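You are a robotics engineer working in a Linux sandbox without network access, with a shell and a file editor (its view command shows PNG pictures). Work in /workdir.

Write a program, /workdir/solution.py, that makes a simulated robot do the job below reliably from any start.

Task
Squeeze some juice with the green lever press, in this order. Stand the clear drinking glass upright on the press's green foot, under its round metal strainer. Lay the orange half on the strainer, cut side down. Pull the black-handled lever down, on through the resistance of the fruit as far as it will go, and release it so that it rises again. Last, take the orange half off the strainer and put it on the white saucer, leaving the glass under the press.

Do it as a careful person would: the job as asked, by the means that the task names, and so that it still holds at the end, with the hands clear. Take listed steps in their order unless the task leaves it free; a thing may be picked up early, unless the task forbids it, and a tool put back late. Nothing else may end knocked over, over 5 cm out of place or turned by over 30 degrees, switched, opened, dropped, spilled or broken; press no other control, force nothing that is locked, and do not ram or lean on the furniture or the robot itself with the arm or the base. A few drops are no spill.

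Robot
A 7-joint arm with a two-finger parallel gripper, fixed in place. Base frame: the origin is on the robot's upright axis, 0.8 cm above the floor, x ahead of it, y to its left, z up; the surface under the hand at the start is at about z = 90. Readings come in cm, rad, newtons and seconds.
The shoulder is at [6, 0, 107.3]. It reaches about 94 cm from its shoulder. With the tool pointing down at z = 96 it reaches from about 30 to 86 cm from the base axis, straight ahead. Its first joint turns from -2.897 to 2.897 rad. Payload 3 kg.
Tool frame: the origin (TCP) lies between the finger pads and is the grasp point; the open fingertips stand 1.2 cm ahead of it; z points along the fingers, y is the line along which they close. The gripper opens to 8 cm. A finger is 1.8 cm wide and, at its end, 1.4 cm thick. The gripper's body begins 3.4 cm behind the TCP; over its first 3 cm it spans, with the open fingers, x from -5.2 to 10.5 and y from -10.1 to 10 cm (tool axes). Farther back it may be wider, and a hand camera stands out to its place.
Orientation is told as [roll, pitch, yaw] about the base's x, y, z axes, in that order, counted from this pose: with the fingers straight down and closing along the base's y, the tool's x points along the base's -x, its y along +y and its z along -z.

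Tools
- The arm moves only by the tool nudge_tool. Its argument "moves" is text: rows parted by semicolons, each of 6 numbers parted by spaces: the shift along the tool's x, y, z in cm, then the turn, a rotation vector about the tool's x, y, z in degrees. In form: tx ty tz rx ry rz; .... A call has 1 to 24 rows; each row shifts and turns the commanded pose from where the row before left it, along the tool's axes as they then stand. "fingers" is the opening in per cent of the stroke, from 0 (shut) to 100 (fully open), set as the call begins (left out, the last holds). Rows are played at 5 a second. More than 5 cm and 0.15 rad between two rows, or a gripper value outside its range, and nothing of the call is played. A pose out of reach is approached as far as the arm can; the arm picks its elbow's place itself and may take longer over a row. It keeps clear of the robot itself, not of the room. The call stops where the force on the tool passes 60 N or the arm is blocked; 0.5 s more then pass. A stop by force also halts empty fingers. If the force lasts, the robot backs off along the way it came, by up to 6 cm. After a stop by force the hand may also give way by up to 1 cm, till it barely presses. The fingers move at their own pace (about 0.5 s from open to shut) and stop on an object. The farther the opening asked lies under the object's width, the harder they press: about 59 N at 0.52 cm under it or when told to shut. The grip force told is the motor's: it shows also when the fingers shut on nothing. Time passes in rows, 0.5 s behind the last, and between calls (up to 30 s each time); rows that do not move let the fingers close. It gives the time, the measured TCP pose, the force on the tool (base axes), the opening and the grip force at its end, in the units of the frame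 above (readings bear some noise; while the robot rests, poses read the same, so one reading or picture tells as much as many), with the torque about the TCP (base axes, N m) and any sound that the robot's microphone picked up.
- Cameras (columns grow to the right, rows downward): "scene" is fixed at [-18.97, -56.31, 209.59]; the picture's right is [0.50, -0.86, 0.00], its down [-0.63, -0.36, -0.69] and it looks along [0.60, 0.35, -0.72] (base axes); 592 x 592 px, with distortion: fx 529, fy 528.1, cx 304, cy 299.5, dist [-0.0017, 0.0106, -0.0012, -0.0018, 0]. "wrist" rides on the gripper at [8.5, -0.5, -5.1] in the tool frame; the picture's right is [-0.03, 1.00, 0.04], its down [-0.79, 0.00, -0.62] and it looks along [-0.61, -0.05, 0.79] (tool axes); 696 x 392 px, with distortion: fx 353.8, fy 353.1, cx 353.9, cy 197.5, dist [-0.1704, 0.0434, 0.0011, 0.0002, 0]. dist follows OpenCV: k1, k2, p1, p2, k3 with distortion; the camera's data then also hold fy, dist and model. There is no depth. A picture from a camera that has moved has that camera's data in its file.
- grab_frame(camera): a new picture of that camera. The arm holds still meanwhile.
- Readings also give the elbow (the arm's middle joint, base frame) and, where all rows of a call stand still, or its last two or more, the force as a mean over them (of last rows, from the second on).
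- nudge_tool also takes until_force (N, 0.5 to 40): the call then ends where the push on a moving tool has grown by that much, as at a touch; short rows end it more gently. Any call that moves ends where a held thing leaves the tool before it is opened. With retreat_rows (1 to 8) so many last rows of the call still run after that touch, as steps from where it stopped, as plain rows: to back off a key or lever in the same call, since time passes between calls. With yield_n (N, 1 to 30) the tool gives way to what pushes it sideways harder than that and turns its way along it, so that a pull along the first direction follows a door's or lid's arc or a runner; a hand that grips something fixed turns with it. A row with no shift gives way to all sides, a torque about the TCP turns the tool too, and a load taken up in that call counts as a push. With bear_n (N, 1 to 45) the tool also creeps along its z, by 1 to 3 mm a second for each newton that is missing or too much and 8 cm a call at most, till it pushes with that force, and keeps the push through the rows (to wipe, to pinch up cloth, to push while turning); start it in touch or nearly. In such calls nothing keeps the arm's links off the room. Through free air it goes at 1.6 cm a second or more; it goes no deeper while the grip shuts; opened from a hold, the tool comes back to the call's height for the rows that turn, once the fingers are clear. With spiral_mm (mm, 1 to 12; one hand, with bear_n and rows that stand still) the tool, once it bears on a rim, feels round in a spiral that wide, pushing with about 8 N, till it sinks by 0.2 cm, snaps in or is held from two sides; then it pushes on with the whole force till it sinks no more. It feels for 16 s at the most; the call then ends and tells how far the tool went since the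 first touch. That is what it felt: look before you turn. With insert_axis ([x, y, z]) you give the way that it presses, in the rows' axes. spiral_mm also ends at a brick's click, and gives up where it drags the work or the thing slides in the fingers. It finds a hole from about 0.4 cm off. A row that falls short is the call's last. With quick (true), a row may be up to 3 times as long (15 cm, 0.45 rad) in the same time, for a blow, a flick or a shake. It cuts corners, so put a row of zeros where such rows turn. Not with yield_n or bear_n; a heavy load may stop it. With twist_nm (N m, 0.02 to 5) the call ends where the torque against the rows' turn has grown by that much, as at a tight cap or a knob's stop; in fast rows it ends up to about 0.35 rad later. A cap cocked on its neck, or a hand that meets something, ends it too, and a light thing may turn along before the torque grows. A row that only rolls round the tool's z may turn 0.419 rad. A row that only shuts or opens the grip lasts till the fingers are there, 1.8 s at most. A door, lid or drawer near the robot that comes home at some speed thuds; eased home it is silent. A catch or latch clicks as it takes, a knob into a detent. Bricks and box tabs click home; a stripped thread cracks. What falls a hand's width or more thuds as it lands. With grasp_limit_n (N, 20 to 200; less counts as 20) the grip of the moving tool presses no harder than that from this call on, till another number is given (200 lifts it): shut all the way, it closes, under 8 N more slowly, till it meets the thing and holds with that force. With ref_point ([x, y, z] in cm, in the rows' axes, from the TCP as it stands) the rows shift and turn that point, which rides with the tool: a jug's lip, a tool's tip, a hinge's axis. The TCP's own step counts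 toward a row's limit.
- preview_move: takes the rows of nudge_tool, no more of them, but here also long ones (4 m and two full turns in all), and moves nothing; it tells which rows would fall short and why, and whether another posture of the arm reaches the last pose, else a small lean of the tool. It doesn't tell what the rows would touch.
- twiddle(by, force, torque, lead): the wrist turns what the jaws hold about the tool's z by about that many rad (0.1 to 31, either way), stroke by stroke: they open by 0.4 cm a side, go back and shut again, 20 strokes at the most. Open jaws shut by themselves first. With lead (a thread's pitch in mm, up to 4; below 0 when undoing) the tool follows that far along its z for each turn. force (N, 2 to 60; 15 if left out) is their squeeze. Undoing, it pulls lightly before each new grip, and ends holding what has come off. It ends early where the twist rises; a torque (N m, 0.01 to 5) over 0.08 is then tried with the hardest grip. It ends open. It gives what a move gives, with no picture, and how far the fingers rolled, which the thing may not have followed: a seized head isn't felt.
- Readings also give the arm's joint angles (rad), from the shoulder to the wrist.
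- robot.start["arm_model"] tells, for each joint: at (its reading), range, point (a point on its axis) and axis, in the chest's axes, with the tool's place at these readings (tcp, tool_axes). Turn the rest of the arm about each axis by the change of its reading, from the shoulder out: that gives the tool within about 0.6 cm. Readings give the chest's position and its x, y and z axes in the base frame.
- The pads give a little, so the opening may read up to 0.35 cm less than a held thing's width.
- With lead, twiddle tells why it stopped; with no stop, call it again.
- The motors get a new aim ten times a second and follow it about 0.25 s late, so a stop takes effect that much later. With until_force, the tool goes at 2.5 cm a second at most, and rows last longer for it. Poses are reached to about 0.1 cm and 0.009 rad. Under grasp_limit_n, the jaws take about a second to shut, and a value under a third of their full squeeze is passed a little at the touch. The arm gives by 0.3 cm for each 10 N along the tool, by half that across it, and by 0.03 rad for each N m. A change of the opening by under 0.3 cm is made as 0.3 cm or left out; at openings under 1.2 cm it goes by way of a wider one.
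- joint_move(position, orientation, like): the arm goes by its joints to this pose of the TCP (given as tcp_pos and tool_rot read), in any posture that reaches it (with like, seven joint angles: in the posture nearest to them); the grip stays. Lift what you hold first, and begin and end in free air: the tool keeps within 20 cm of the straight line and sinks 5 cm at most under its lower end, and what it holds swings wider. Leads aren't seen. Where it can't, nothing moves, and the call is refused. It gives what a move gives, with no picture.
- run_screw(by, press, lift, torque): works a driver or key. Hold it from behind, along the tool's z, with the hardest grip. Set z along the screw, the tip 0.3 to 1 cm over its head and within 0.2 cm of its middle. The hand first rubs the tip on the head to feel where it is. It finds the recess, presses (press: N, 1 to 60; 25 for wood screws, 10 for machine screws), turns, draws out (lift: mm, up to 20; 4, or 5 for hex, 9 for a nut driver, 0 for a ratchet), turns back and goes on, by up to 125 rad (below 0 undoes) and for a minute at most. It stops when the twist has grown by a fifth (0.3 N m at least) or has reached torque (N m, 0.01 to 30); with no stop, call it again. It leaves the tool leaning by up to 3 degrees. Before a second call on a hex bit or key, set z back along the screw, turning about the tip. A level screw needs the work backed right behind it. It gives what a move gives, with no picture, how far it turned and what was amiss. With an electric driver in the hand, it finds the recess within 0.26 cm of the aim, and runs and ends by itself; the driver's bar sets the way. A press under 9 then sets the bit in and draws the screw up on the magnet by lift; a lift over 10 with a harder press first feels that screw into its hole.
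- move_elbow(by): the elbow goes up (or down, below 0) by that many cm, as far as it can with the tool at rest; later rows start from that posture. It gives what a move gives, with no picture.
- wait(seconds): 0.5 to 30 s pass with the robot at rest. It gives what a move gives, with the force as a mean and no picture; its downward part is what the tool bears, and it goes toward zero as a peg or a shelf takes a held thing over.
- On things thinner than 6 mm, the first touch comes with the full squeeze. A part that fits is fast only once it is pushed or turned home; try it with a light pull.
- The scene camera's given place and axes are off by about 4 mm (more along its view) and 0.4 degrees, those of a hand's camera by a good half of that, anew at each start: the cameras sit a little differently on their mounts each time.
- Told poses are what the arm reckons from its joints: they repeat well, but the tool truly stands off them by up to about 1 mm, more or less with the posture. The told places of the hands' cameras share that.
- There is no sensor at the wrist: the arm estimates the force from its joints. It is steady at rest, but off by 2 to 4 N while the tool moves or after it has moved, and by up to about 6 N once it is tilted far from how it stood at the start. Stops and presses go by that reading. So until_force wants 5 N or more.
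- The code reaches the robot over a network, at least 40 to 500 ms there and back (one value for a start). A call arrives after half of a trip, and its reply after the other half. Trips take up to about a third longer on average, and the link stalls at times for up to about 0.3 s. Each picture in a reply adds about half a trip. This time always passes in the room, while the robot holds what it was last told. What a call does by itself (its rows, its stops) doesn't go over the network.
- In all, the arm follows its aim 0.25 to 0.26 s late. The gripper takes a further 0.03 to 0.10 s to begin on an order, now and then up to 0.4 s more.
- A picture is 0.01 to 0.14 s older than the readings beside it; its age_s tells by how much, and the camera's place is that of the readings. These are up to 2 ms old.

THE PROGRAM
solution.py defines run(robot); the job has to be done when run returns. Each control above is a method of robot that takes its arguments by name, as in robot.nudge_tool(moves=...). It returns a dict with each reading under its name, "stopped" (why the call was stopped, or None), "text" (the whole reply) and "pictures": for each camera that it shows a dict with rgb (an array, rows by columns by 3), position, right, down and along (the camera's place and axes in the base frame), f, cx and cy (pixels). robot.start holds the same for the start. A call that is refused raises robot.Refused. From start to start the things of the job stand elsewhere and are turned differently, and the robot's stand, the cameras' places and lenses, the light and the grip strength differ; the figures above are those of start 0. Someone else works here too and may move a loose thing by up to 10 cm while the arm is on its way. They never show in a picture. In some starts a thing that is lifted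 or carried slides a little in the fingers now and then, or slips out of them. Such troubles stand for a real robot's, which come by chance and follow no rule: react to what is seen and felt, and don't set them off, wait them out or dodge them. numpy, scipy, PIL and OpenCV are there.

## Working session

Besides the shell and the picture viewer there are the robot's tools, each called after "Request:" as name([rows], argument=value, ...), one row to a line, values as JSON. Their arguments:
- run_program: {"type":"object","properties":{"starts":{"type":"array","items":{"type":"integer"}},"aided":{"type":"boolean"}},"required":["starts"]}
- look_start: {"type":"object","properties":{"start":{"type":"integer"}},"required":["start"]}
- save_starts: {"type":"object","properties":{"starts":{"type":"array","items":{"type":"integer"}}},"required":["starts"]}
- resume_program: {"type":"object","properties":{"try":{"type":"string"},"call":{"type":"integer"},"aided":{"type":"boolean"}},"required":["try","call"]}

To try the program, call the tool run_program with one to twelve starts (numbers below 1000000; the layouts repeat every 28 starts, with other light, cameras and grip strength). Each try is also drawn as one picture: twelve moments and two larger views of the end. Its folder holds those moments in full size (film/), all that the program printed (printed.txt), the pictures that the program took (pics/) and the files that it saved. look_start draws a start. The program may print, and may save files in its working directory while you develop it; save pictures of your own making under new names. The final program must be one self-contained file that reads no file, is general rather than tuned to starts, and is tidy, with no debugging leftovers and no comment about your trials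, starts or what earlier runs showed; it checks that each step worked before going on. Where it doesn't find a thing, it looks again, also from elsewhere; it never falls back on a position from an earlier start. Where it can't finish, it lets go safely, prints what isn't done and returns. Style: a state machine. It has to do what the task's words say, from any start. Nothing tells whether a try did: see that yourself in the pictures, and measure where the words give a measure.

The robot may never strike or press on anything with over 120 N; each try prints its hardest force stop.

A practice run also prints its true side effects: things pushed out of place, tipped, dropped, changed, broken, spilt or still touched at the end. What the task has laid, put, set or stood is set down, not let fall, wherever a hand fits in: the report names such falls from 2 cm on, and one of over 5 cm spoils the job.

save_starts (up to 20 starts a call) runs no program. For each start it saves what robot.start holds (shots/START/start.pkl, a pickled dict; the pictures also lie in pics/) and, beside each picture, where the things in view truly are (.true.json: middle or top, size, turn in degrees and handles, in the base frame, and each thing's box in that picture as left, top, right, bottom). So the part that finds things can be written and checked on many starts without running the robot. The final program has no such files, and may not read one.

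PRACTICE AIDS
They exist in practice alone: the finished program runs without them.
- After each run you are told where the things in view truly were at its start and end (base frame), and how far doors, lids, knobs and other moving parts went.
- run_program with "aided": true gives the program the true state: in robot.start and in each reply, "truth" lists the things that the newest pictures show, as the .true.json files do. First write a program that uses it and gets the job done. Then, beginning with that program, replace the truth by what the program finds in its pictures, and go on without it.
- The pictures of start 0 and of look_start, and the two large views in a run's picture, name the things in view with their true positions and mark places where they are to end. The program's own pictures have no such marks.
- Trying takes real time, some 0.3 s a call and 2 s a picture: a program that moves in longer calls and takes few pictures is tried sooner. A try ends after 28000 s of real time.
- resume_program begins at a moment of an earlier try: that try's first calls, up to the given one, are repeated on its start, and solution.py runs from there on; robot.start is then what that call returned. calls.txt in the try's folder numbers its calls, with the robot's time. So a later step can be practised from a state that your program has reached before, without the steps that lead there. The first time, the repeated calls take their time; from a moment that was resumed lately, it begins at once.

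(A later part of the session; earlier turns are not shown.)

Request:
run_program(starts=[116,117,118,119,120,121,122,123,124,125,126,127])

```text
start 116: the program ran to its end; ended at 318 s after 161 calls; force stops 0; side effects: none; picture: runs/031_start116/film.png
truly, at the start (base frame, cm): juice glass middle [51.6, 32.1, 95.4], turned 9.0 degrees; foot of the orange press top [39.5, 44.9, 91.8], turned -139.0 degrees; orange half middle [10.7, 45.5, 91.8]; press strainer top [39.5, 44.9, 111.8], turned -139.0 degrees; orange press lever middle [42.2, 47.3, 131.9], turned to -0.0 degrees (shut 0.0, open 68.0); saucer middle [25.8, 60.9, 91.3], turned 71.0 degrees; carbonator clamp lever middle [67.5, 19.0, 125.5], turned to 0.0 degrees (shut 0.0, open 60.0); gas cylinder valve middle [78.7, 16.9, 122.0], turned to 0.0 degrees (shut 0.0, open 90.0); table water bottle middle [66.7, -13.5, 100.3], turned -57.0 degrees; farm milk bottle middle [72.6, -17.8, 98.8], turned -49.0 degrees; gas key middle [65.3, 25.7, 101.4], slid to -0.0 (shut 0.0, open 0.4)
truly, at the end (base frame, cm): juice glass middle [39.8, 44.5, 96.8], turned 116.0 degrees; orange half middle [25.5, 60.7, 92.2]; press strainer top [39.5, 44.9, 111.8], turned -139.0 degrees; orange press lever middle [42.2, 47.3, 131.9], turned to -0.0 degrees (shut 0.0, open 68.0); saucer middle [25.8, 60.9, 91.3], turned 71.0 degrees; nut mill run key middle [12.2, 69.6, 105.4], slid to -0.0 (shut 0.0, open 0.4); carbonator clamp lever middle [67.5, 19.0, 125.5], turned to 0.0 degrees (shut 0.0, open 60.0); gas key middle [65.3, 25.7, 101.4], slid to -0.0 (shut 0.0, open 0.4)
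truly, parts that move: orange press lever turns from 0 (shut) to 68 (open) degrees: -0 at the start, -0 to 65.9 on the way, -0 at the end; carbonator clamp lever turns from 0 (shut) to 60 (open) degrees: 0 at the start, 0 to 0 on the way, 0 at the end; gas cylinder valve turns from 0 (shut) to 90 (open) degrees: 0 at the start, 0 to 0 on the way, 0 at the end; gas key slides from 0 (shut) to 4 (open) mm: -0 at the start, -0 to -0 on the way, -0 at the end; nut mill run key slides from 0 (shut) to 4 (open) mm: -0 at the start, -0 to -0 on the way, -0 at the end; nut hopper lid turns from 0 (shut) to 100 (open) degrees: -0 at the start, -0 to -0 on the way, -0 at the end; nut butter mill power switch turns from -25 (shut) to 25 (open) degrees: -25 at the start, -25 to -25 on the way, -25 at the end; top label drawer slides from 0 (shut) to 400 (open) mm: 0 at the start, 0 to 0 on the way, 0 at the end
Done: the juice is in the glass under the press, and the orange half is on the saucer.

start 117: the program ran to its end; ended at 241 s after 147 calls; force stops 0; side effects: none; picture: runs/031_start117/film.png
truly, at the start (base frame, cm): juice glass middle [39.2, -12.8, 95.1], turned -105.0 degrees; foot of the orange press top [58.9, 12.6, 91.8], turned -178.0 degrees; orange half middle [35.8, 30.7, 91.8]; press strainer top [58.9, 12.6, 111.9], turned -178.0 degrees; orange press lever middle [62.5, 12.7, 132.0], turned to -0.0 degrees (shut 0.0, open 68.0); saucer middle [71.1, 35.6, 91.4], turned -155.0 degrees; carbonator clamp lever middle [64.4, -25.2, 125.5], turned to 0.0 degrees (shut 0.0, open 60.0); gas cylinder valve middle [71.8, -33.9, 122.1], turned to 0.0 degrees (shut 0.0, open 90.0); gas key middle [66.9, -18.6, 101.4], slid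 to -0.0 (shut 0.0, open 0.4); table water bottle middle [41.8, -40.0, 100.4], turned -37.0 degrees
truly, at the end (base frame, cm): juice glass middle [58.8, 12.0, 96.5], turned -126.0 degrees; foot of the orange press top [58.9, 12.6, 91.8], turned -178.0 degrees; orange half middle [70.8, 35.8, 92.2]; press strainer top [58.9, 12.6, 111.9], turned -178.0 degrees; orange press lever middle [62.5, 12.7, 132.0], turned to -0.0 degrees (shut 0.0, open 68.0); saucer middle [71.1, 35.6, 91.4], turned -154.0 degrees; nut mill run key middle [53.1, 48.9, 105.4], slid to -0.0 (shut 0.0, open 0.4); carbonator clamp lever middle [64.4, -25.2, 125.5], turned to 0.0 degrees (shut 0.0, open 60.0); gas key middle [66.9, -18.6, 101.4], slid to -0.0 (shut 0.0, open 0.4)
truly, parts that move: orange press lever turns from 0 (shut) to 68 (open) degrees: -0 at the start, -0 to 66.7 on the way, -0 at the end; carbonator clamp lever turns from 0 (shut) to 60 (open) degrees: 0 at the start, 0 to 0 on the way, 0 at the end; gas cylinder valve turns from 0 (shut) to 90 (open) degrees: 0 at the start, 0 to 0 on the way, 0 at the end; gas key slides from 0 (shut) to 4 (open) mm: -0 at the start, -0 to -0 on the way, -0 at the end; nut mill run key slides from 0 (shut) to 4 (open) mm: -0 at the start, -0 to -0 on the way, -0 at the end; nut hopper lid turns from 0 (shut) to 100 (open) degrees: -0 at the start, -0 to -0 on the way, -0 at the end; nut butter mill power switch turns from -25 (shut) to 25 (open) degrees: -25 at the start, -25 to -25 on the way, -25 at the end; top label drawer slides from 0 (shut) to 400 (open) mm: 0 at the start, 0 to 0 on the way, 0 at the end
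Done: the juice is in the glass under the press, and the orange half is on the saucer.

start 118: the program ran to its end; ended at 249 s after 150 calls; force stops 0; side effects: none; picture: runs/031_start118/film.png
truly, at the start (base frame, cm): juice glass middle [44.4, 8.4, 94.7], turned -24.0 degrees; foot of the orange press top [53.3, 32.7, 91.2], turned -142.0 degrees; orange half middle [23.7, 36.3, 91.2]; press strainer top [53.3, 32.7, 111.3], turned -142.0 degrees; orange press lever middle [56.2, 35.0, 131.4], turned to -0.0 degrees (shut 0.0, open 68.0); saucer middle [33.9, 22.3, 90.8], turned 32.0 degrees; carbonator clamp lever middle [79.9, 5.3, 125.0], turned to 0.0 degrees (shut 0.0, open 60.0); gas cylinder valve middle [91.0, 2.6, 121.5], turned to 0.0 degrees (shut 0.0, open 90.0); gas key middle [78.1, 12.1, 100.8], slid to -0.0 (shut 0.0, open 0.4)
truly, at the end (base frame, cm): juice glass middle [53.3, 32.1, 96.1], turned -84.0 degrees; orange half middle [33.6, 22.0, 91.6]; press strainer top [53.3, 32.7, 111.3], turned -142.0 degrees; orange press lever middle [56.2, 35.0, 131.4], turned to -0.0 degrees (shut 0.0, open 68.0); saucer middle [33.8, 22.2, 90.8], turned 32.0 degrees; carbonator clamp lever middle [79.9, 5.3, 125.0], turned to 0.0 degrees (shut 0.0, open 60.0); gas key middle [78.1, 12.1, 100.8], slid to -0.0 (shut 0.0, open 0.4)
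truly, parts that move: orange press lever turns from 0 (shut) to 68 (open) degrees: -0 at the start, -0 to 66.9 on the way, -0 at the end; carbonator clamp lever turns from 0 (shut) to 60 (open) degrees: 0 at the start, 0 to 0 on the way, 0 at the end; gas cylinder valve turns from 0 (shut) to 90 (open) degrees: 0 at the start, 0 to 0 on the way, 0 at the end; gas key slides from 0 (shut) to 4 (open) mm: -0 at the start, -0 to -0 on the way, -0 at the end; nut mill run key slides from 0 (shut) to 4 (open) mm: -0 at the start, -0 to -0 on the way, -0 at the end; nut hopper lid turns from 0 (shut) to 100 (open) degrees: -0 at the start, -0 to -0 on the way, -0 at the end; nut butter mill power switch turns from -25 (shut) to 25 (open) degrees: -25 at the start, -25 to -25 on the way, -25 at the end; top label drawer slides from 0 (shut) to 400 (open) mm: 0 at the start, 0 to 0 on the way, 0 at the end
Done: the juice is in the glass under the press, and the orange half is on the saucer.

start 119: the program ran to its end; ended at 257 s after 156 calls; force stops 0; side effects: none; picture: runs/031_start119/film.png
truly, at the start (base frame, cm): juice glass middle [38.5, 29.1, 94.2], turned -27.0 degrees; foot of the orange press top [50.3, 41.6, 90.4], turned -140.0 degrees; orange half middle [19.6, 43.3, 90.4]; press strainer top [50.3, 41.6, 110.5], turned -140.0 degrees; orange press lever middle [53.0, 43.9, 130.6], turned to -0.0 degrees (shut 0.0, open 68.0); saucer middle [34.0, 53.0, 90.0], turned 40.0 degrees; carbonator clamp lever middle [77.5, 14.8, 124.1], turned to 0.0 degrees (shut 0.0, open 60.0); table water bottle middle [71.4, -17.6, 99.0], turned -30.0 degrees; gas cylinder valve middle [88.7, 12.4, 120.7], turned to 0.0 degrees (shut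 0.0, open 90.0); farm milk bottle middle [81.5, -22.1, 97.5], turned -50.0 degrees
truly, at the end (base frame, cm): juice glass middle [50.2, 41.0, 95.6], turned -88.0 degrees; foot of the orange press top [50.3, 41.6, 90.4], turned -140.0 degrees; orange half middle [33.7, 52.9, 90.8]; press strainer top [50.3, 41.6, 110.5], turned -140.0 degrees; orange press lever middle [53.0, 43.9, 130.6], turned to -0.0 degrees (shut 0.0, open 68.0); saucer middle [34.0, 53.0, 90.0], turned 40.0 degrees; carbonator clamp lever middle [77.5, 14.8, 124.1], turned to 0.0 degrees (shut 0.0, open 60.0); gas key middle [75.5, 21.6, 100.0], slid to -0.0 (shut 0.0, open 0.4)
truly, parts that move: orange press lever turns from 0 (shut) to 68 (open) degrees: -0 at the start, -0 to 64.7 on the way, -0 at the end; carbonator clamp lever turns from 0 (shut) to 60 (open) degrees: 0 at the start, 0 to 0 on the way, 0 at the end; gas cylinder valve turns from 0 (shut) to 90 (open) degrees: 0 at the start, 0 to 0 on the way, 0 at the end; gas key slides from 0 (shut) to 4 (open) mm: -0 at the start, -0 to -0 on the way, -0 at the end; nut mill run key slides from 0 (shut) to 4 (open) mm: -0 at the start, -0 to -0 on the way, -0 at the end; nut hopper lid turns from 0 (shut) to 100 (open) degrees: -0 at the start, -0 to -0 on the way, -0 at the end; nut butter mill power switch turns from -25 (shut) to 25 (open) degrees: -25 at the start, -25 to -25 on the way, -25 at the end; top label drawer slides from 0 (shut) to 400 (open) mm: 0 at the start, 0 to 0 on the way, 0 at the end
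Done: the juice is in the glass under the press, and the orange half is on the saucer.

start 120: the program ran to its end; ended at 251 s after 147 calls; force stops 0; side effects: none; picture: runs/031_start120/film.png
truly, at the start (base frame, cm): juice glass middle [51.4, 10.8, 96.2], turned -135.0 degrees; foot of the orange press top [54.6, 31.3, 92.3], turned -179.0 degrees; orange half middle [31.8, 50.5, 92.3]; press strainer top [54.6, 31.3, 112.4], turned -179.0 degrees; orange press lever middle [58.2, 31.3, 132.5], turned to -0.0 degrees (shut 0.0, open 68.0); saucer middle [58.3, 54.3, 91.9], turned 40.0 degrees; carbonator clamp lever middle [59.2, -6.7, 126.0], turned to 0.0 degrees (shut 0.0, open 60.0); gas cylinder valve middle [66.4, -15.6, 122.6], turned to 0.0 degrees (shut 0.0, open 90.0); gas key middle [61.9, -0.1, 101.9], slid to -0.0 (shut 0.0, open 0.4)
truly, at the end (base frame, cm): juice glass middle [54.5, 30.4, 97.6], turned -95.0 degrees; orange half middle [58.1, 54.3, 92.7]; press strainer top [54.6, 31.3, 112.4], turned -179.0 degrees; orange press lever middle [58.2, 31.3, 132.5], turned to -0.0 degrees (shut 0.0, open 68.0); saucer middle [58.3, 54.4, 91.9], turned 40.0 degrees; nut mill run key middle [49.7, 67.7, 105.9], slid to -0.0 (shut 0.0, open 0.4); carbonator clamp lever middle [59.2, -6.7, 126.0], turned to 0.0 degrees (shut 0.0, open 60.0); gas key middle [61.9, -0.1, 101.9], slid to -0.0 (shut 0.0, open 0.4)
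truly, parts that move: orange press lever turns from 0 (shut) to 68 (open) degrees: -0 at the start, -0 to 65.1 on the way, -0 at the end; carbonator clamp lever turns from 0 (shut) to 60 (open) degrees: 0 at the start, 0 to 0 on the way, 0 at the end; gas cylinder valve turns from 0 (shut) to 90 (open) degrees: 0 at the start, 0 to 0 on the way, 0 at the end; gas key slides from 0 (shut) to 4 (open) mm: -0 at the start, -0 to -0 on the way, -0 at the end; nut mill run key slides from 0 (shut) to 4 (open) mm: -0 at the start, -0 to -0 on the way, -0 at the end; nut hopper lid turns from 0 (shut) to 100 (open) degrees: -0 at the start, -0 to -0 on the way, -0 at the end; top label drawer slides from 0 (shut) to 400 (open) mm: 0 at the start, 0 to 0 on the way, 0 at the end; nut butter mill power switch turns from -25 (shut) to 25 (open) degrees: -25 at the start, -25 to -25 on the way, -25 at the end
Done: the juice is in the glass under the press, and the orange half is on the saucer.

start 121: the program ran to its end; ended at 239 s after 155 calls; force stops 0; side effects: none; picture: runs/031_start121/film.png
truly, at the start (base frame, cm): juice glass middle [50.7, -29.9, 94.4], turned -136.0 degrees; foot of the orange press top [66.1, 9.9, 90.7], turned -180.0 degrees; orange half middle [44.1, 29.5, 90.7]; press strainer top [66.1, 9.9, 110.8], turned -180.0 degrees; orange press lever middle [69.7, 9.9, 130.9], turned to -0.0 degrees (shut 0.0, open 68.0); saucer middle [62.5, 34.1, 90.3], turned -56.0 degrees; carbonator clamp lever middle [70.0, -28.1, 124.4], turned to 0.0 degrees (shut 0.0, open 60.0)
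truly, at the end (base frame, cm): juice glass middle [65.7, 9.1, 95.8], turned -46.0 degrees; orange half middle [62.3, 34.1, 91.1]; press strainer top [66.1, 9.9, 110.8], turned -180.0 degrees; orange press lever middle [69.7, 9.9, 130.9], turned to -0.0 degrees (shut 0.0, open 68.0); saucer middle [62.8, 34.3, 90.3], turned -56.0 degrees; carbonator clamp lever middle [70.0, -28.1, 124.4], turned to 0.0 degrees (shut 0.0, open 60.0); gas key middle [72.8, -21.6, 100.3], slid to -0.0 (shut 0.0, open 0.4)
truly, parts that move: orange press lever turns from 0 (shut) to 68 (open) degrees: -0 at the start, -0 to 66.7 on the way, -0 at the end; carbonator clamp lever turns from 0 (shut) to 60 (open) degrees: 0 at the start, 0 to 0 on the way, 0 at the end; nut mill run key slides from 0 (shut) to 4 (open) mm: -0 at the start, -0 to -0 on the way, -0 at the end; nut hopper lid turns from 0 (shut) to 100 (open) degrees: -0 at the start, -0 to -0 on the way, -0 at the end; nut butter mill power switch turns from -25 (shut) to 25 (open) degrees: -25 at the start, -25 to -25 on the way, -25 at the end; gas key slides from 0 (shut) to 4 (open) mm: -0 at the start, -0 to -0 on the way, -0 at the end; gas cylinder valve turns from 0 (shut) to 90 (open) degrees: 0 at the start, 0 to 0 on the way, 0 at the end; top label drawer slides from 0 (shut) to 400 (open) mm: 0 at the start, 0 to 0 on the way, 0 at the end
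Done: the juice is in the glass under the press, and the orange half is on the saucer.

start 122: the program ran to its end; ended at 270 s after 146 calls; force stops 0; side effects: none; picture: runs/031_start122/film.png
truly, at the start (base frame, cm): juice glass middle [45.1, -12.2, 95.7], turned 49.0 degrees; foot of the orange press top [63.1, 7.7, 92.4], turned -180.0 degrees; orange half middle [41.7, 26.7, 92.4]; press strainer top [63.1, 7.7, 112.5], turned -180.0 degrees; orange press lever middle [66.8, 7.7, 132.6], turned to -0.0 degrees (shut 0.0, open 68.0); saucer middle [62.5, 24.2, 92.0], turned 62.0 degrees; carbonator clamp lever middle [67.2, -30.3, 126.1], turned to 0.0 degrees (shut 0.0, open 60.0)
truly, at the end (base frame, cm): juice glass middle [62.9, 6.9, 97.1], turned 19.0 degrees; orange half middle [62.2, 24.4, 92.8]; press strainer top [63.1, 7.7, 112.5], turned -180.0 degrees; orange press lever middle [66.8, 7.7, 132.6], turned to -0.0 degrees (shut 0.0, open 68.0); saucer middle [62.6, 24.5, 92.0], turned 62.0 degrees; carbonator clamp lever middle [67.2, -30.3, 126.1], turned to 0.0 degrees (shut 0.0, open 60.0); nut mill run key middle [58.7, 44.1, 106.0], slid to -0.0 (shut 0.0, open 0.4); gas key middle [70.0, -23.8, 102.0], slid to -0.0 (shut 0.0, open 0.4)
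truly, parts that move: orange press lever turns from 0 (shut) to 68 (open) degrees: -0 at the start, -0 to 65.6 on the way, -0 at the end; carbonator clamp lever turns from 0 (shut) to 60 (open) degrees: 0 at the start, 0 to 0 on the way, 0 at the end; gas key slides from 0 (shut) to 4 (open) mm: -0 at the start, -0 to -0 on the way, -0 at the end; gas cylinder valve turns from 0 (shut) to 90 (open) degrees: 0 at the start, 0 to 0 on the way, 0 at the end; nut mill run key slides from 0 (shut) to 4 (open) mm: -0 at the start, -0 to -0 on the way, -0 at the end; nut hopper lid turns from 0 (shut) to 100 (open) degrees: -0 at the start, -0 to -0 on the way, -0 at the end; nut butter mill power switch turns from -25 (shut) to 25 (open) degrees: -25 at the start, -25 to -25 on the way, -25 at the end; top label drawer slides from 0 (shut) to 400 (open) mm: 0 at the start, 0 to 0 on the way, 0 at the end
Done: the juice is in the glass under the press, and the orange half is on the saucer.

start 123: the program ran to its end; ended at 258 s after 154 calls; force stops 1, the hardest at 60 N; side effects: none; picture: runs/031_start123/film.png
truly, at the start (base frame, cm): juice glass middle [63.1, 41.4, 95.5], turned 38.0 degrees; foot of the orange press top [32.3, 65.1, 92.2], turned -89.0 degrees; orange half middle [12.2, 43.9, 92.2]; press strainer top [32.3, 65.1, 112.3], turned -89.0 degrees; orange press lever middle [32.2, 68.7, 132.4], turned to -0.0 degrees (shut 0.0, open 68.0); saucer middle [13.1, 70.7, 91.8], turned -83.0 degrees
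truly, at the end (base frame, cm): juice glass middle [32.3, 64.5, 96.9], turned 57.0 degrees; orange half middle [13.2, 70.4, 92.6]; press strainer top [32.3, 65.1, 112.3], turned -89.0 degrees; orange press lever middle [32.2, 68.7, 132.4], turned to -0.0 degrees (shut 0.0, open 68.0); saucer middle [13.0, 70.9, 91.8], turned -83.0 degrees; carbonator clamp lever middle [70.2, 69.9, 125.9], turned to 0.0 degrees (shut 0.0, open 60.0); gas key middle [63.6, 72.5, 101.8], slid to -0.0 (shut 0.0, open 0.4)
truly, parts that move: orange press lever turns from 0 (shut) to 68 (open) degrees: -0 at the start, -0 to 66.7 on the way, -0 at the end; nut mill run key slides from 0 (shut) to 4 (open) mm: -0 at the start, -0 to -0 on the way, -0 at the end; nut butter mill power switch turns from -25 (shut) to 25 (open) degrees: -25 at the start, -25 to -25 on the way, -25 at the end; nut hopper lid turns from 0 (shut) to 100 (open) degrees: -0 at the start, -0 to -0 on the way, -0 at the end; gas key slides from 0 (shut) to 4 (open) mm: -0 at the start, -0 to -0 on the way, -0 at the end; carbonator clamp lever turns from 0 (shut) to 60 (open) degrees: 0 at the start, 0 to 0 on the way, 0 at the end; gas cylinder valve turns from 0 (shut) to 90 (open) degrees: 0 at the start, 0 to 0 on the way, 0 at the end; top label drawer slides from 0 (shut) to 400 (open) mm: 0 at the start, 0 to 0 on the way, 0 at the end
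Done: the juice is in the glass under the press, and the orange half is on the saucer.

start 124: the program ran to its end; ended at 302 s after 150 calls; force stops 0; side effects: none; picture: runs/031_start124/film.png
truly, at the start (base frame, cm): juice glass middle [30.7, 23.5, 96.1], turned 146.0 degrees; foot of the orange press top [53.1, 33.3, 92.4], turned -180.0 degrees; orange half middle [32.2, 52.6, 92.4]; press strainer top [53.1, 33.3, 112.5], turned -180.0 degrees; orange press lever middle [56.7, 33.4, 132.5], turned to -0.0 degrees (shut 0.0, open 68.0); saucer middle [29.7, 39.6, 91.9], turned 4.0 degrees; carbonator clamp lever middle [57.3, -4.6, 126.1], turned to 0.0 degrees (shut 0.0, open 60.0); gas cylinder valve middle [64.4, -13.6, 122.6], turned to 0.0 degrees (shut 0.0, open 90.0); gas key middle [60.0, 1.9, 102.0], slid to -0.0 (shut 0.0, open 0.4)
truly, at the end (base frame, cm): juice glass middle [52.8, 33.0, 97.5], turned 107.0 degrees; foot of the orange press top [53.1, 33.3, 92.4], turned -180.0 degrees; orange half middle [29.7, 39.4, 92.8]; press strainer top [53.1, 33.3, 112.5], turned -180.0 degrees; orange press lever middle [56.7, 33.4, 132.5], turned to -0.0 degrees (shut 0.0, open 68.0); saucer middle [29.7, 39.7, 91.9], turned 4.0 degrees; carbonator clamp lever middle [57.3, -4.6, 126.1], turned to 0.0 degrees (shut 0.0, open 60.0); gas key middle [60.0, 1.9, 102.0], slid to -0.0 (shut 0.0, open 0.4)
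truly, parts that move: orange press lever turns from 0 (shut) to 68 (open) degrees: -0 at the start, -0 to 64.6 on the way, -0 at the end; carbonator clamp lever turns from 0 (shut) to 60 (open) degrees: 0 at the start, 0 to 0 on the way, 0 at the end; gas cylinder valve turns from 0 (shut) to 90 (open) degrees: 0 at the start, 0 to 0 on the way, 0 at the end; gas key slides from 0 (shut) to 4 (open) mm: -0 at the start, -0 to -0 on the way, -0 at the end; nut mill run key slides from 0 (shut) to 4 (open) mm: -0 at the start, -0 to -0 on the way, -0 at the end; nut hopper lid turns from 0 (shut) to 100 (open) degrees: -0 at the start, -0 to -0 on the way, -0 at the end; nut butter mill power switch turns from -25 (shut) to 25 (open) degrees: -25 at the start, -25 to -25 on the way, -25 at the end; top label drawer slides from 0 (shut) to 400 (open) mm: 0 at the start, 0 to 0 on the way, 0 at the end
Done: the juice is in the glass under the press, and the orange half is on the saucer.

start 125: the program ran to its end; ended at 262 s after 154 calls; force stops 1, the hardest at 60 N; side effects: none; picture: runs/031_start125/film.png
truly, at the start (base frame, cm): juice glass middle [24.9, -22.8, 95.2], turned -84.0 degrees; foot of the orange press top [58.0, -26.9, 92.0], turned 134.0 degrees; orange half middle [56.8, 3.2, 92.0]; press strainer top [58.0, -26.9, 112.1], turned 134.0 degrees; orange press lever middle [60.5, -29.5, 132.1], turned to -0.0 degrees (shut 0.0, open 68.0); saucer middle [73.1, -16.1, 91.5], turned 133.0 degrees; nut mill run key middle [81.2, 1.5, 105.6], slid to -0.0 (shut 0.0, open 0.4); nut hopper lid middle [95.3, -2.2, 145.1], turned to -0.0 degrees (shut 0.0, open 100.0)
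truly, at the end (base frame, cm): juice glass middle [57.3, -27.0, 96.6], turned -153.0 degrees; foot of the orange press top [58.0, -26.9, 92.0], turned 134.0 degrees; orange half middle [73.1, -16.0, 92.4]; press strainer top [58.0, -26.9, 112.1], turned 134.0 degrees; orange press lever middle [60.5, -29.5, 132.1], turned to -0.0 degrees (shut 0.0, open 68.0); saucer middle [73.1, -16.2, 91.5], turned 133.0 degrees; carbonator clamp lever middle [33.4, -56.2, 125.7], turned to 0.0 degrees (shut 0.0, open 60.0); gas key middle [40.1, -53.7, 101.6], slid to -0.0 (shut 0.0, open 0.4)
truly, parts that move: orange press lever turns from 0 (shut) to 68 (open) degrees: -0 at the start, -0 to 65.6 on the way, -0 at the end; nut mill run key slides from 0 (shut) to 4 (open) mm: -0 at the start, -0 to -0 on the way, -0 at the end; nut hopper lid turns from 0 (shut) to 100 (open) degrees: -0 at the start, -0 to -0 on the way, -0 at the end; carbonator clamp lever turns from 0 (shut) to 60 (open) degrees: 0 at the start, 0 to 0 on the way, 0 at the end; gas key slides from 0 (shut) to 4 (open) mm: -0 at the start, -0 to -0 on the way, -0 at the end; gas cylinder valve turns from 0 (shut) to 90 (open) degrees: 0 at the start, 0 to 0 on the way, 0 at the end; top label drawer slides from 0 (shut) to 400 (open) mm: 0 at the start, 0 to 0 on the way, 0 at the end; nut butter mill power switch turns from -25 (shut) to 25 (open) degrees: -25 at the start, -25 to -25 on the way, -25 at the end
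Done: the juice is in the glass under the press, and the orange half is on the saucer.

start 126: the program ran to its end; ended at 245 s after 149 calls; force stops 0; side effects: none; picture: runs/031_start126/film.png
truly, at the start (base frame, cm): juice glass middle [50.9, 22.9, 95.0], turned 22.0 degrees; foot of the orange press top [41.7, 44.3, 91.5], turned -140.0 degrees; orange half middle [11.8, 44.9, 91.5]; press strainer top [41.7, 44.3, 111.6], turned -140.0 degrees; orange press lever middle [44.4, 46.6, 131.6], turned to -0.0 degrees (shut 0.0, open 68.0); saucer middle [25.5, 58.6, 91.0], turned 61.0 degrees; carbonator clamp lever middle [68.9, 17.6, 125.2], turned to 0.0 degrees (shut 0.0, open 60.0); table water bottle middle [61.1, -11.3, 100.1], turned -35.0 degrees; gas cylinder valve middle [80.2, 15.2, 121.7], turned to 0.0 degrees (shut 0.0, open 90.0); farm milk bottle middle [73.1, -19.3, 98.6], turned -50.0 degrees; gas key middle [67.0, 24.4, 101.1], slid to -0.0 (shut 0.0, open 0.4)
truly, at the end (base frame, cm): juice glass middle [41.8, 43.5, 96.4], turned 40.0 degrees; orange half middle [25.4, 58.7, 91.9]; press strainer top [41.7, 44.3, 111.6], turned -140.0 degrees; orange press lever middle [44.4, 46.6, 131.6], turned to -0.0 degrees (shut 0.0, open 68.0); saucer middle [25.6, 58.9, 91.0], turned 61.0 degrees; nut mill run key middle [15.0, 69.6, 105.1], slid to -0.0 (shut 0.0, open 0.4); carbonator clamp lever middle [68.9, 17.6, 125.2], turned to 0.0 degrees (shut 0.0, open 60.0); gas key middle [67.0, 24.4, 101.1], slid to -0.0 (shut 0.0, open 0.4)
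truly, parts that move: orange press lever turns from 0 (shut) to 68 (open) degrees: -0 at the start, -0 to 65.5 on the way, -0 at the end; carbonator clamp lever turns from 0 (shut) to 60 (open) degrees: 0 at the start, 0 to 0 on the way, 0 at the end; gas cylinder valve turns from 0 (shut) to 90 (open) degrees: 0 at the start, 0 to 0 on the way, 0 at the end; gas key slides from 0 (shut) to 4 (open) mm: -0 at the start, -0 to -0 on the way, -0 at the end; nut mill run key slides from 0 (shut) to 4 (open) mm: -0 at the start, -0 to -0 on the way, -0 at the end; nut hopper lid turns from 0 (shut) to 100 (open) degrees: -0 at the start, -0 to -0 on the way, -0 at the end; nut butter mill power switch turns from -25 (shut) to 25 (open) degrees: -25 at the start, -25 to -25 on the way, -25 at the end; top label drawer slides from 0 (shut) to 400 (open) mm: 0 at the start, 0 to 0 on the way, 0 at the end
Done: the juice is in the glass under the press, and the orange half is on the saucer.

start 127: the program ran to its end; ended at 300 s after 168 calls; force stops 2, the hardest at 60 N; side effects: none; picture: runs/031_start127/film.png
truly, at the start (base frame, cm): juice glass middle [56.5, 36.2, 94.9], turned 27.0 degrees; foot of the orange press top [41.1, 44.9, 91.7], turned -138.0 degrees; orange half middle [11.7, 46.4, 91.7]; press strainer top [41.1, 44.9, 111.8], turned -138.0 degrees; orange press lever middle [43.8, 47.3, 131.9], turned to -0.0 degrees (shut 0.0, open 68.0); saucer middle [21.3, 37.2, 91.3], turned -137.0 degrees; carbonator clamp lever middle [69.5, 19.3, 125.4], turned to 0.0 degrees (shut 0.0, open 60.0); table water bottle middle [70.0, -5.8, 100.3], turned -93.0 degrees; gas cylinder valve middle [80.8, 17.4, 121.9], turned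 to 0.0 degrees (shut 0.0, open 90.0); farm milk bottle middle [75.1, -17.4, 98.8], turned -48.0 degrees
truly, at the end (base frame, cm): juice glass middle [41.0, 44.3, 96.3], turned 106.0 degrees; orange half middle [21.3, 37.0, 92.1]; press strainer top [41.1, 44.9, 111.8], turned -138.0 degrees; orange press lever middle [43.8, 47.3, 131.9], turned to -0.0 degrees (shut 0.0, open 68.0); saucer middle [21.3, 37.3, 91.3], turned -137.0 degrees; nut mill run key middle [13.5, 69.1, 105.3], slid to -0.0 (shut 0.0, open 0.4); carbonator clamp lever middle [69.5, 19.3, 125.4], turned to 0.0 degrees (shut 0.0, open 60.0); gas key middle [67.2, 26.0, 101.3], slid to -0.0 (shut 0.0, open 0.4)
truly, parts that move: orange press lever turns from 0 (shut) to 68 (open) degrees: -0 at the start, -0 to 64.3 on the way, -0 at the end; carbonator clamp lever turns from 0 (shut) to 60 (open) degrees: 0 at the start, 0 to 0 on the way, 0 at the end; gas cylinder valve turns from 0 (shut) to 90 (open) degrees: 0 at the start, 0 to 0 on the way, 0 at the end; gas key slides from 0 (shut) to 4 (open) mm: -0 at the start, -0 to -0 on the way, -0 at the end; nut mill run key slides from 0 (shut) to 4 (open) mm: -0 at the start, -0 to -0 on the way, -0 at the end; nut hopper lid turns from 0 (shut) to 100 (open) degrees: -0 at the start, -0 to -0 on the way, -0 at the end; nut butter mill power switch turns from -25 (shut) to 25 (open) degrees: -25 at the start, -25 to -25 on the way, -25 at the end; top label drawer slides from 0 (shut) to 400 (open) mm: 0 at the start, 0 to 0 on the way, 0 at the end
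Done: the juice is in the glass under the press, and the orange half is on the saucer.
```

```bash
cd /workdir && python3 dev/digest.py runs/031_start1* 2>&1 | cut -c1-220 | head -120
```

```text
031_start116 TAKE_GLASS[29] glass sh 0.81 e 0 moved [0.81, -17.51, 0.0]->[5.52, -21.07, 0.0] | pull F [ 2.  2. 55.] angle 65.8
031_start117 pull F [ 3.  1. 57.] angle 66.1
031_start118 pull F [ 1. -1. 56.] angle 66.7 | SERVE_ORANGE[133] saucer sh 0.64 e 0
031_start119 TAKE_GLASS[32] glass sh 0.94 e 0 moved [-17.17, -2.19, 0.0]->[-22.85, 1.69, 0.0] | pull F [ 3. -6. 55.] angle 64.8
031_start120 pull F [ 4. -6. 55.] angle 64.8
031_start121 pull F [-3. -3. 56.] angle 66.9
031_start122 pull F [ 1.  3. 56.] angle 65.8
031_start123 PULL_LEVER   STOP nudge_tool 175.6 stopped in row 3: the force on the tool passed its limit at 60 N (the  | pull F [-2.  4. 55.] angle 67.3
031_start124 pull F [ 5. -4. 56.] angle 65.0
031_start125 PULL_LEVER   STOP nudge_tool 176.2 stopped in row 2: the force on the tool passed its limit at 60 N (the  | pull F [-0. -2. 54.] angle 65.7
031_start126 pull F [-2. -2. 56.] angle 65.8
031_start127 PULL_LEVER   STOP nudge_tool 191.7 stopped in row 2: the force on the tool passed its limit at 60 N (the  | PULL_LEVER   STOP nudge_tool 203.0 stopped in row 2: the force on the tool passed its limit at 60 N
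```

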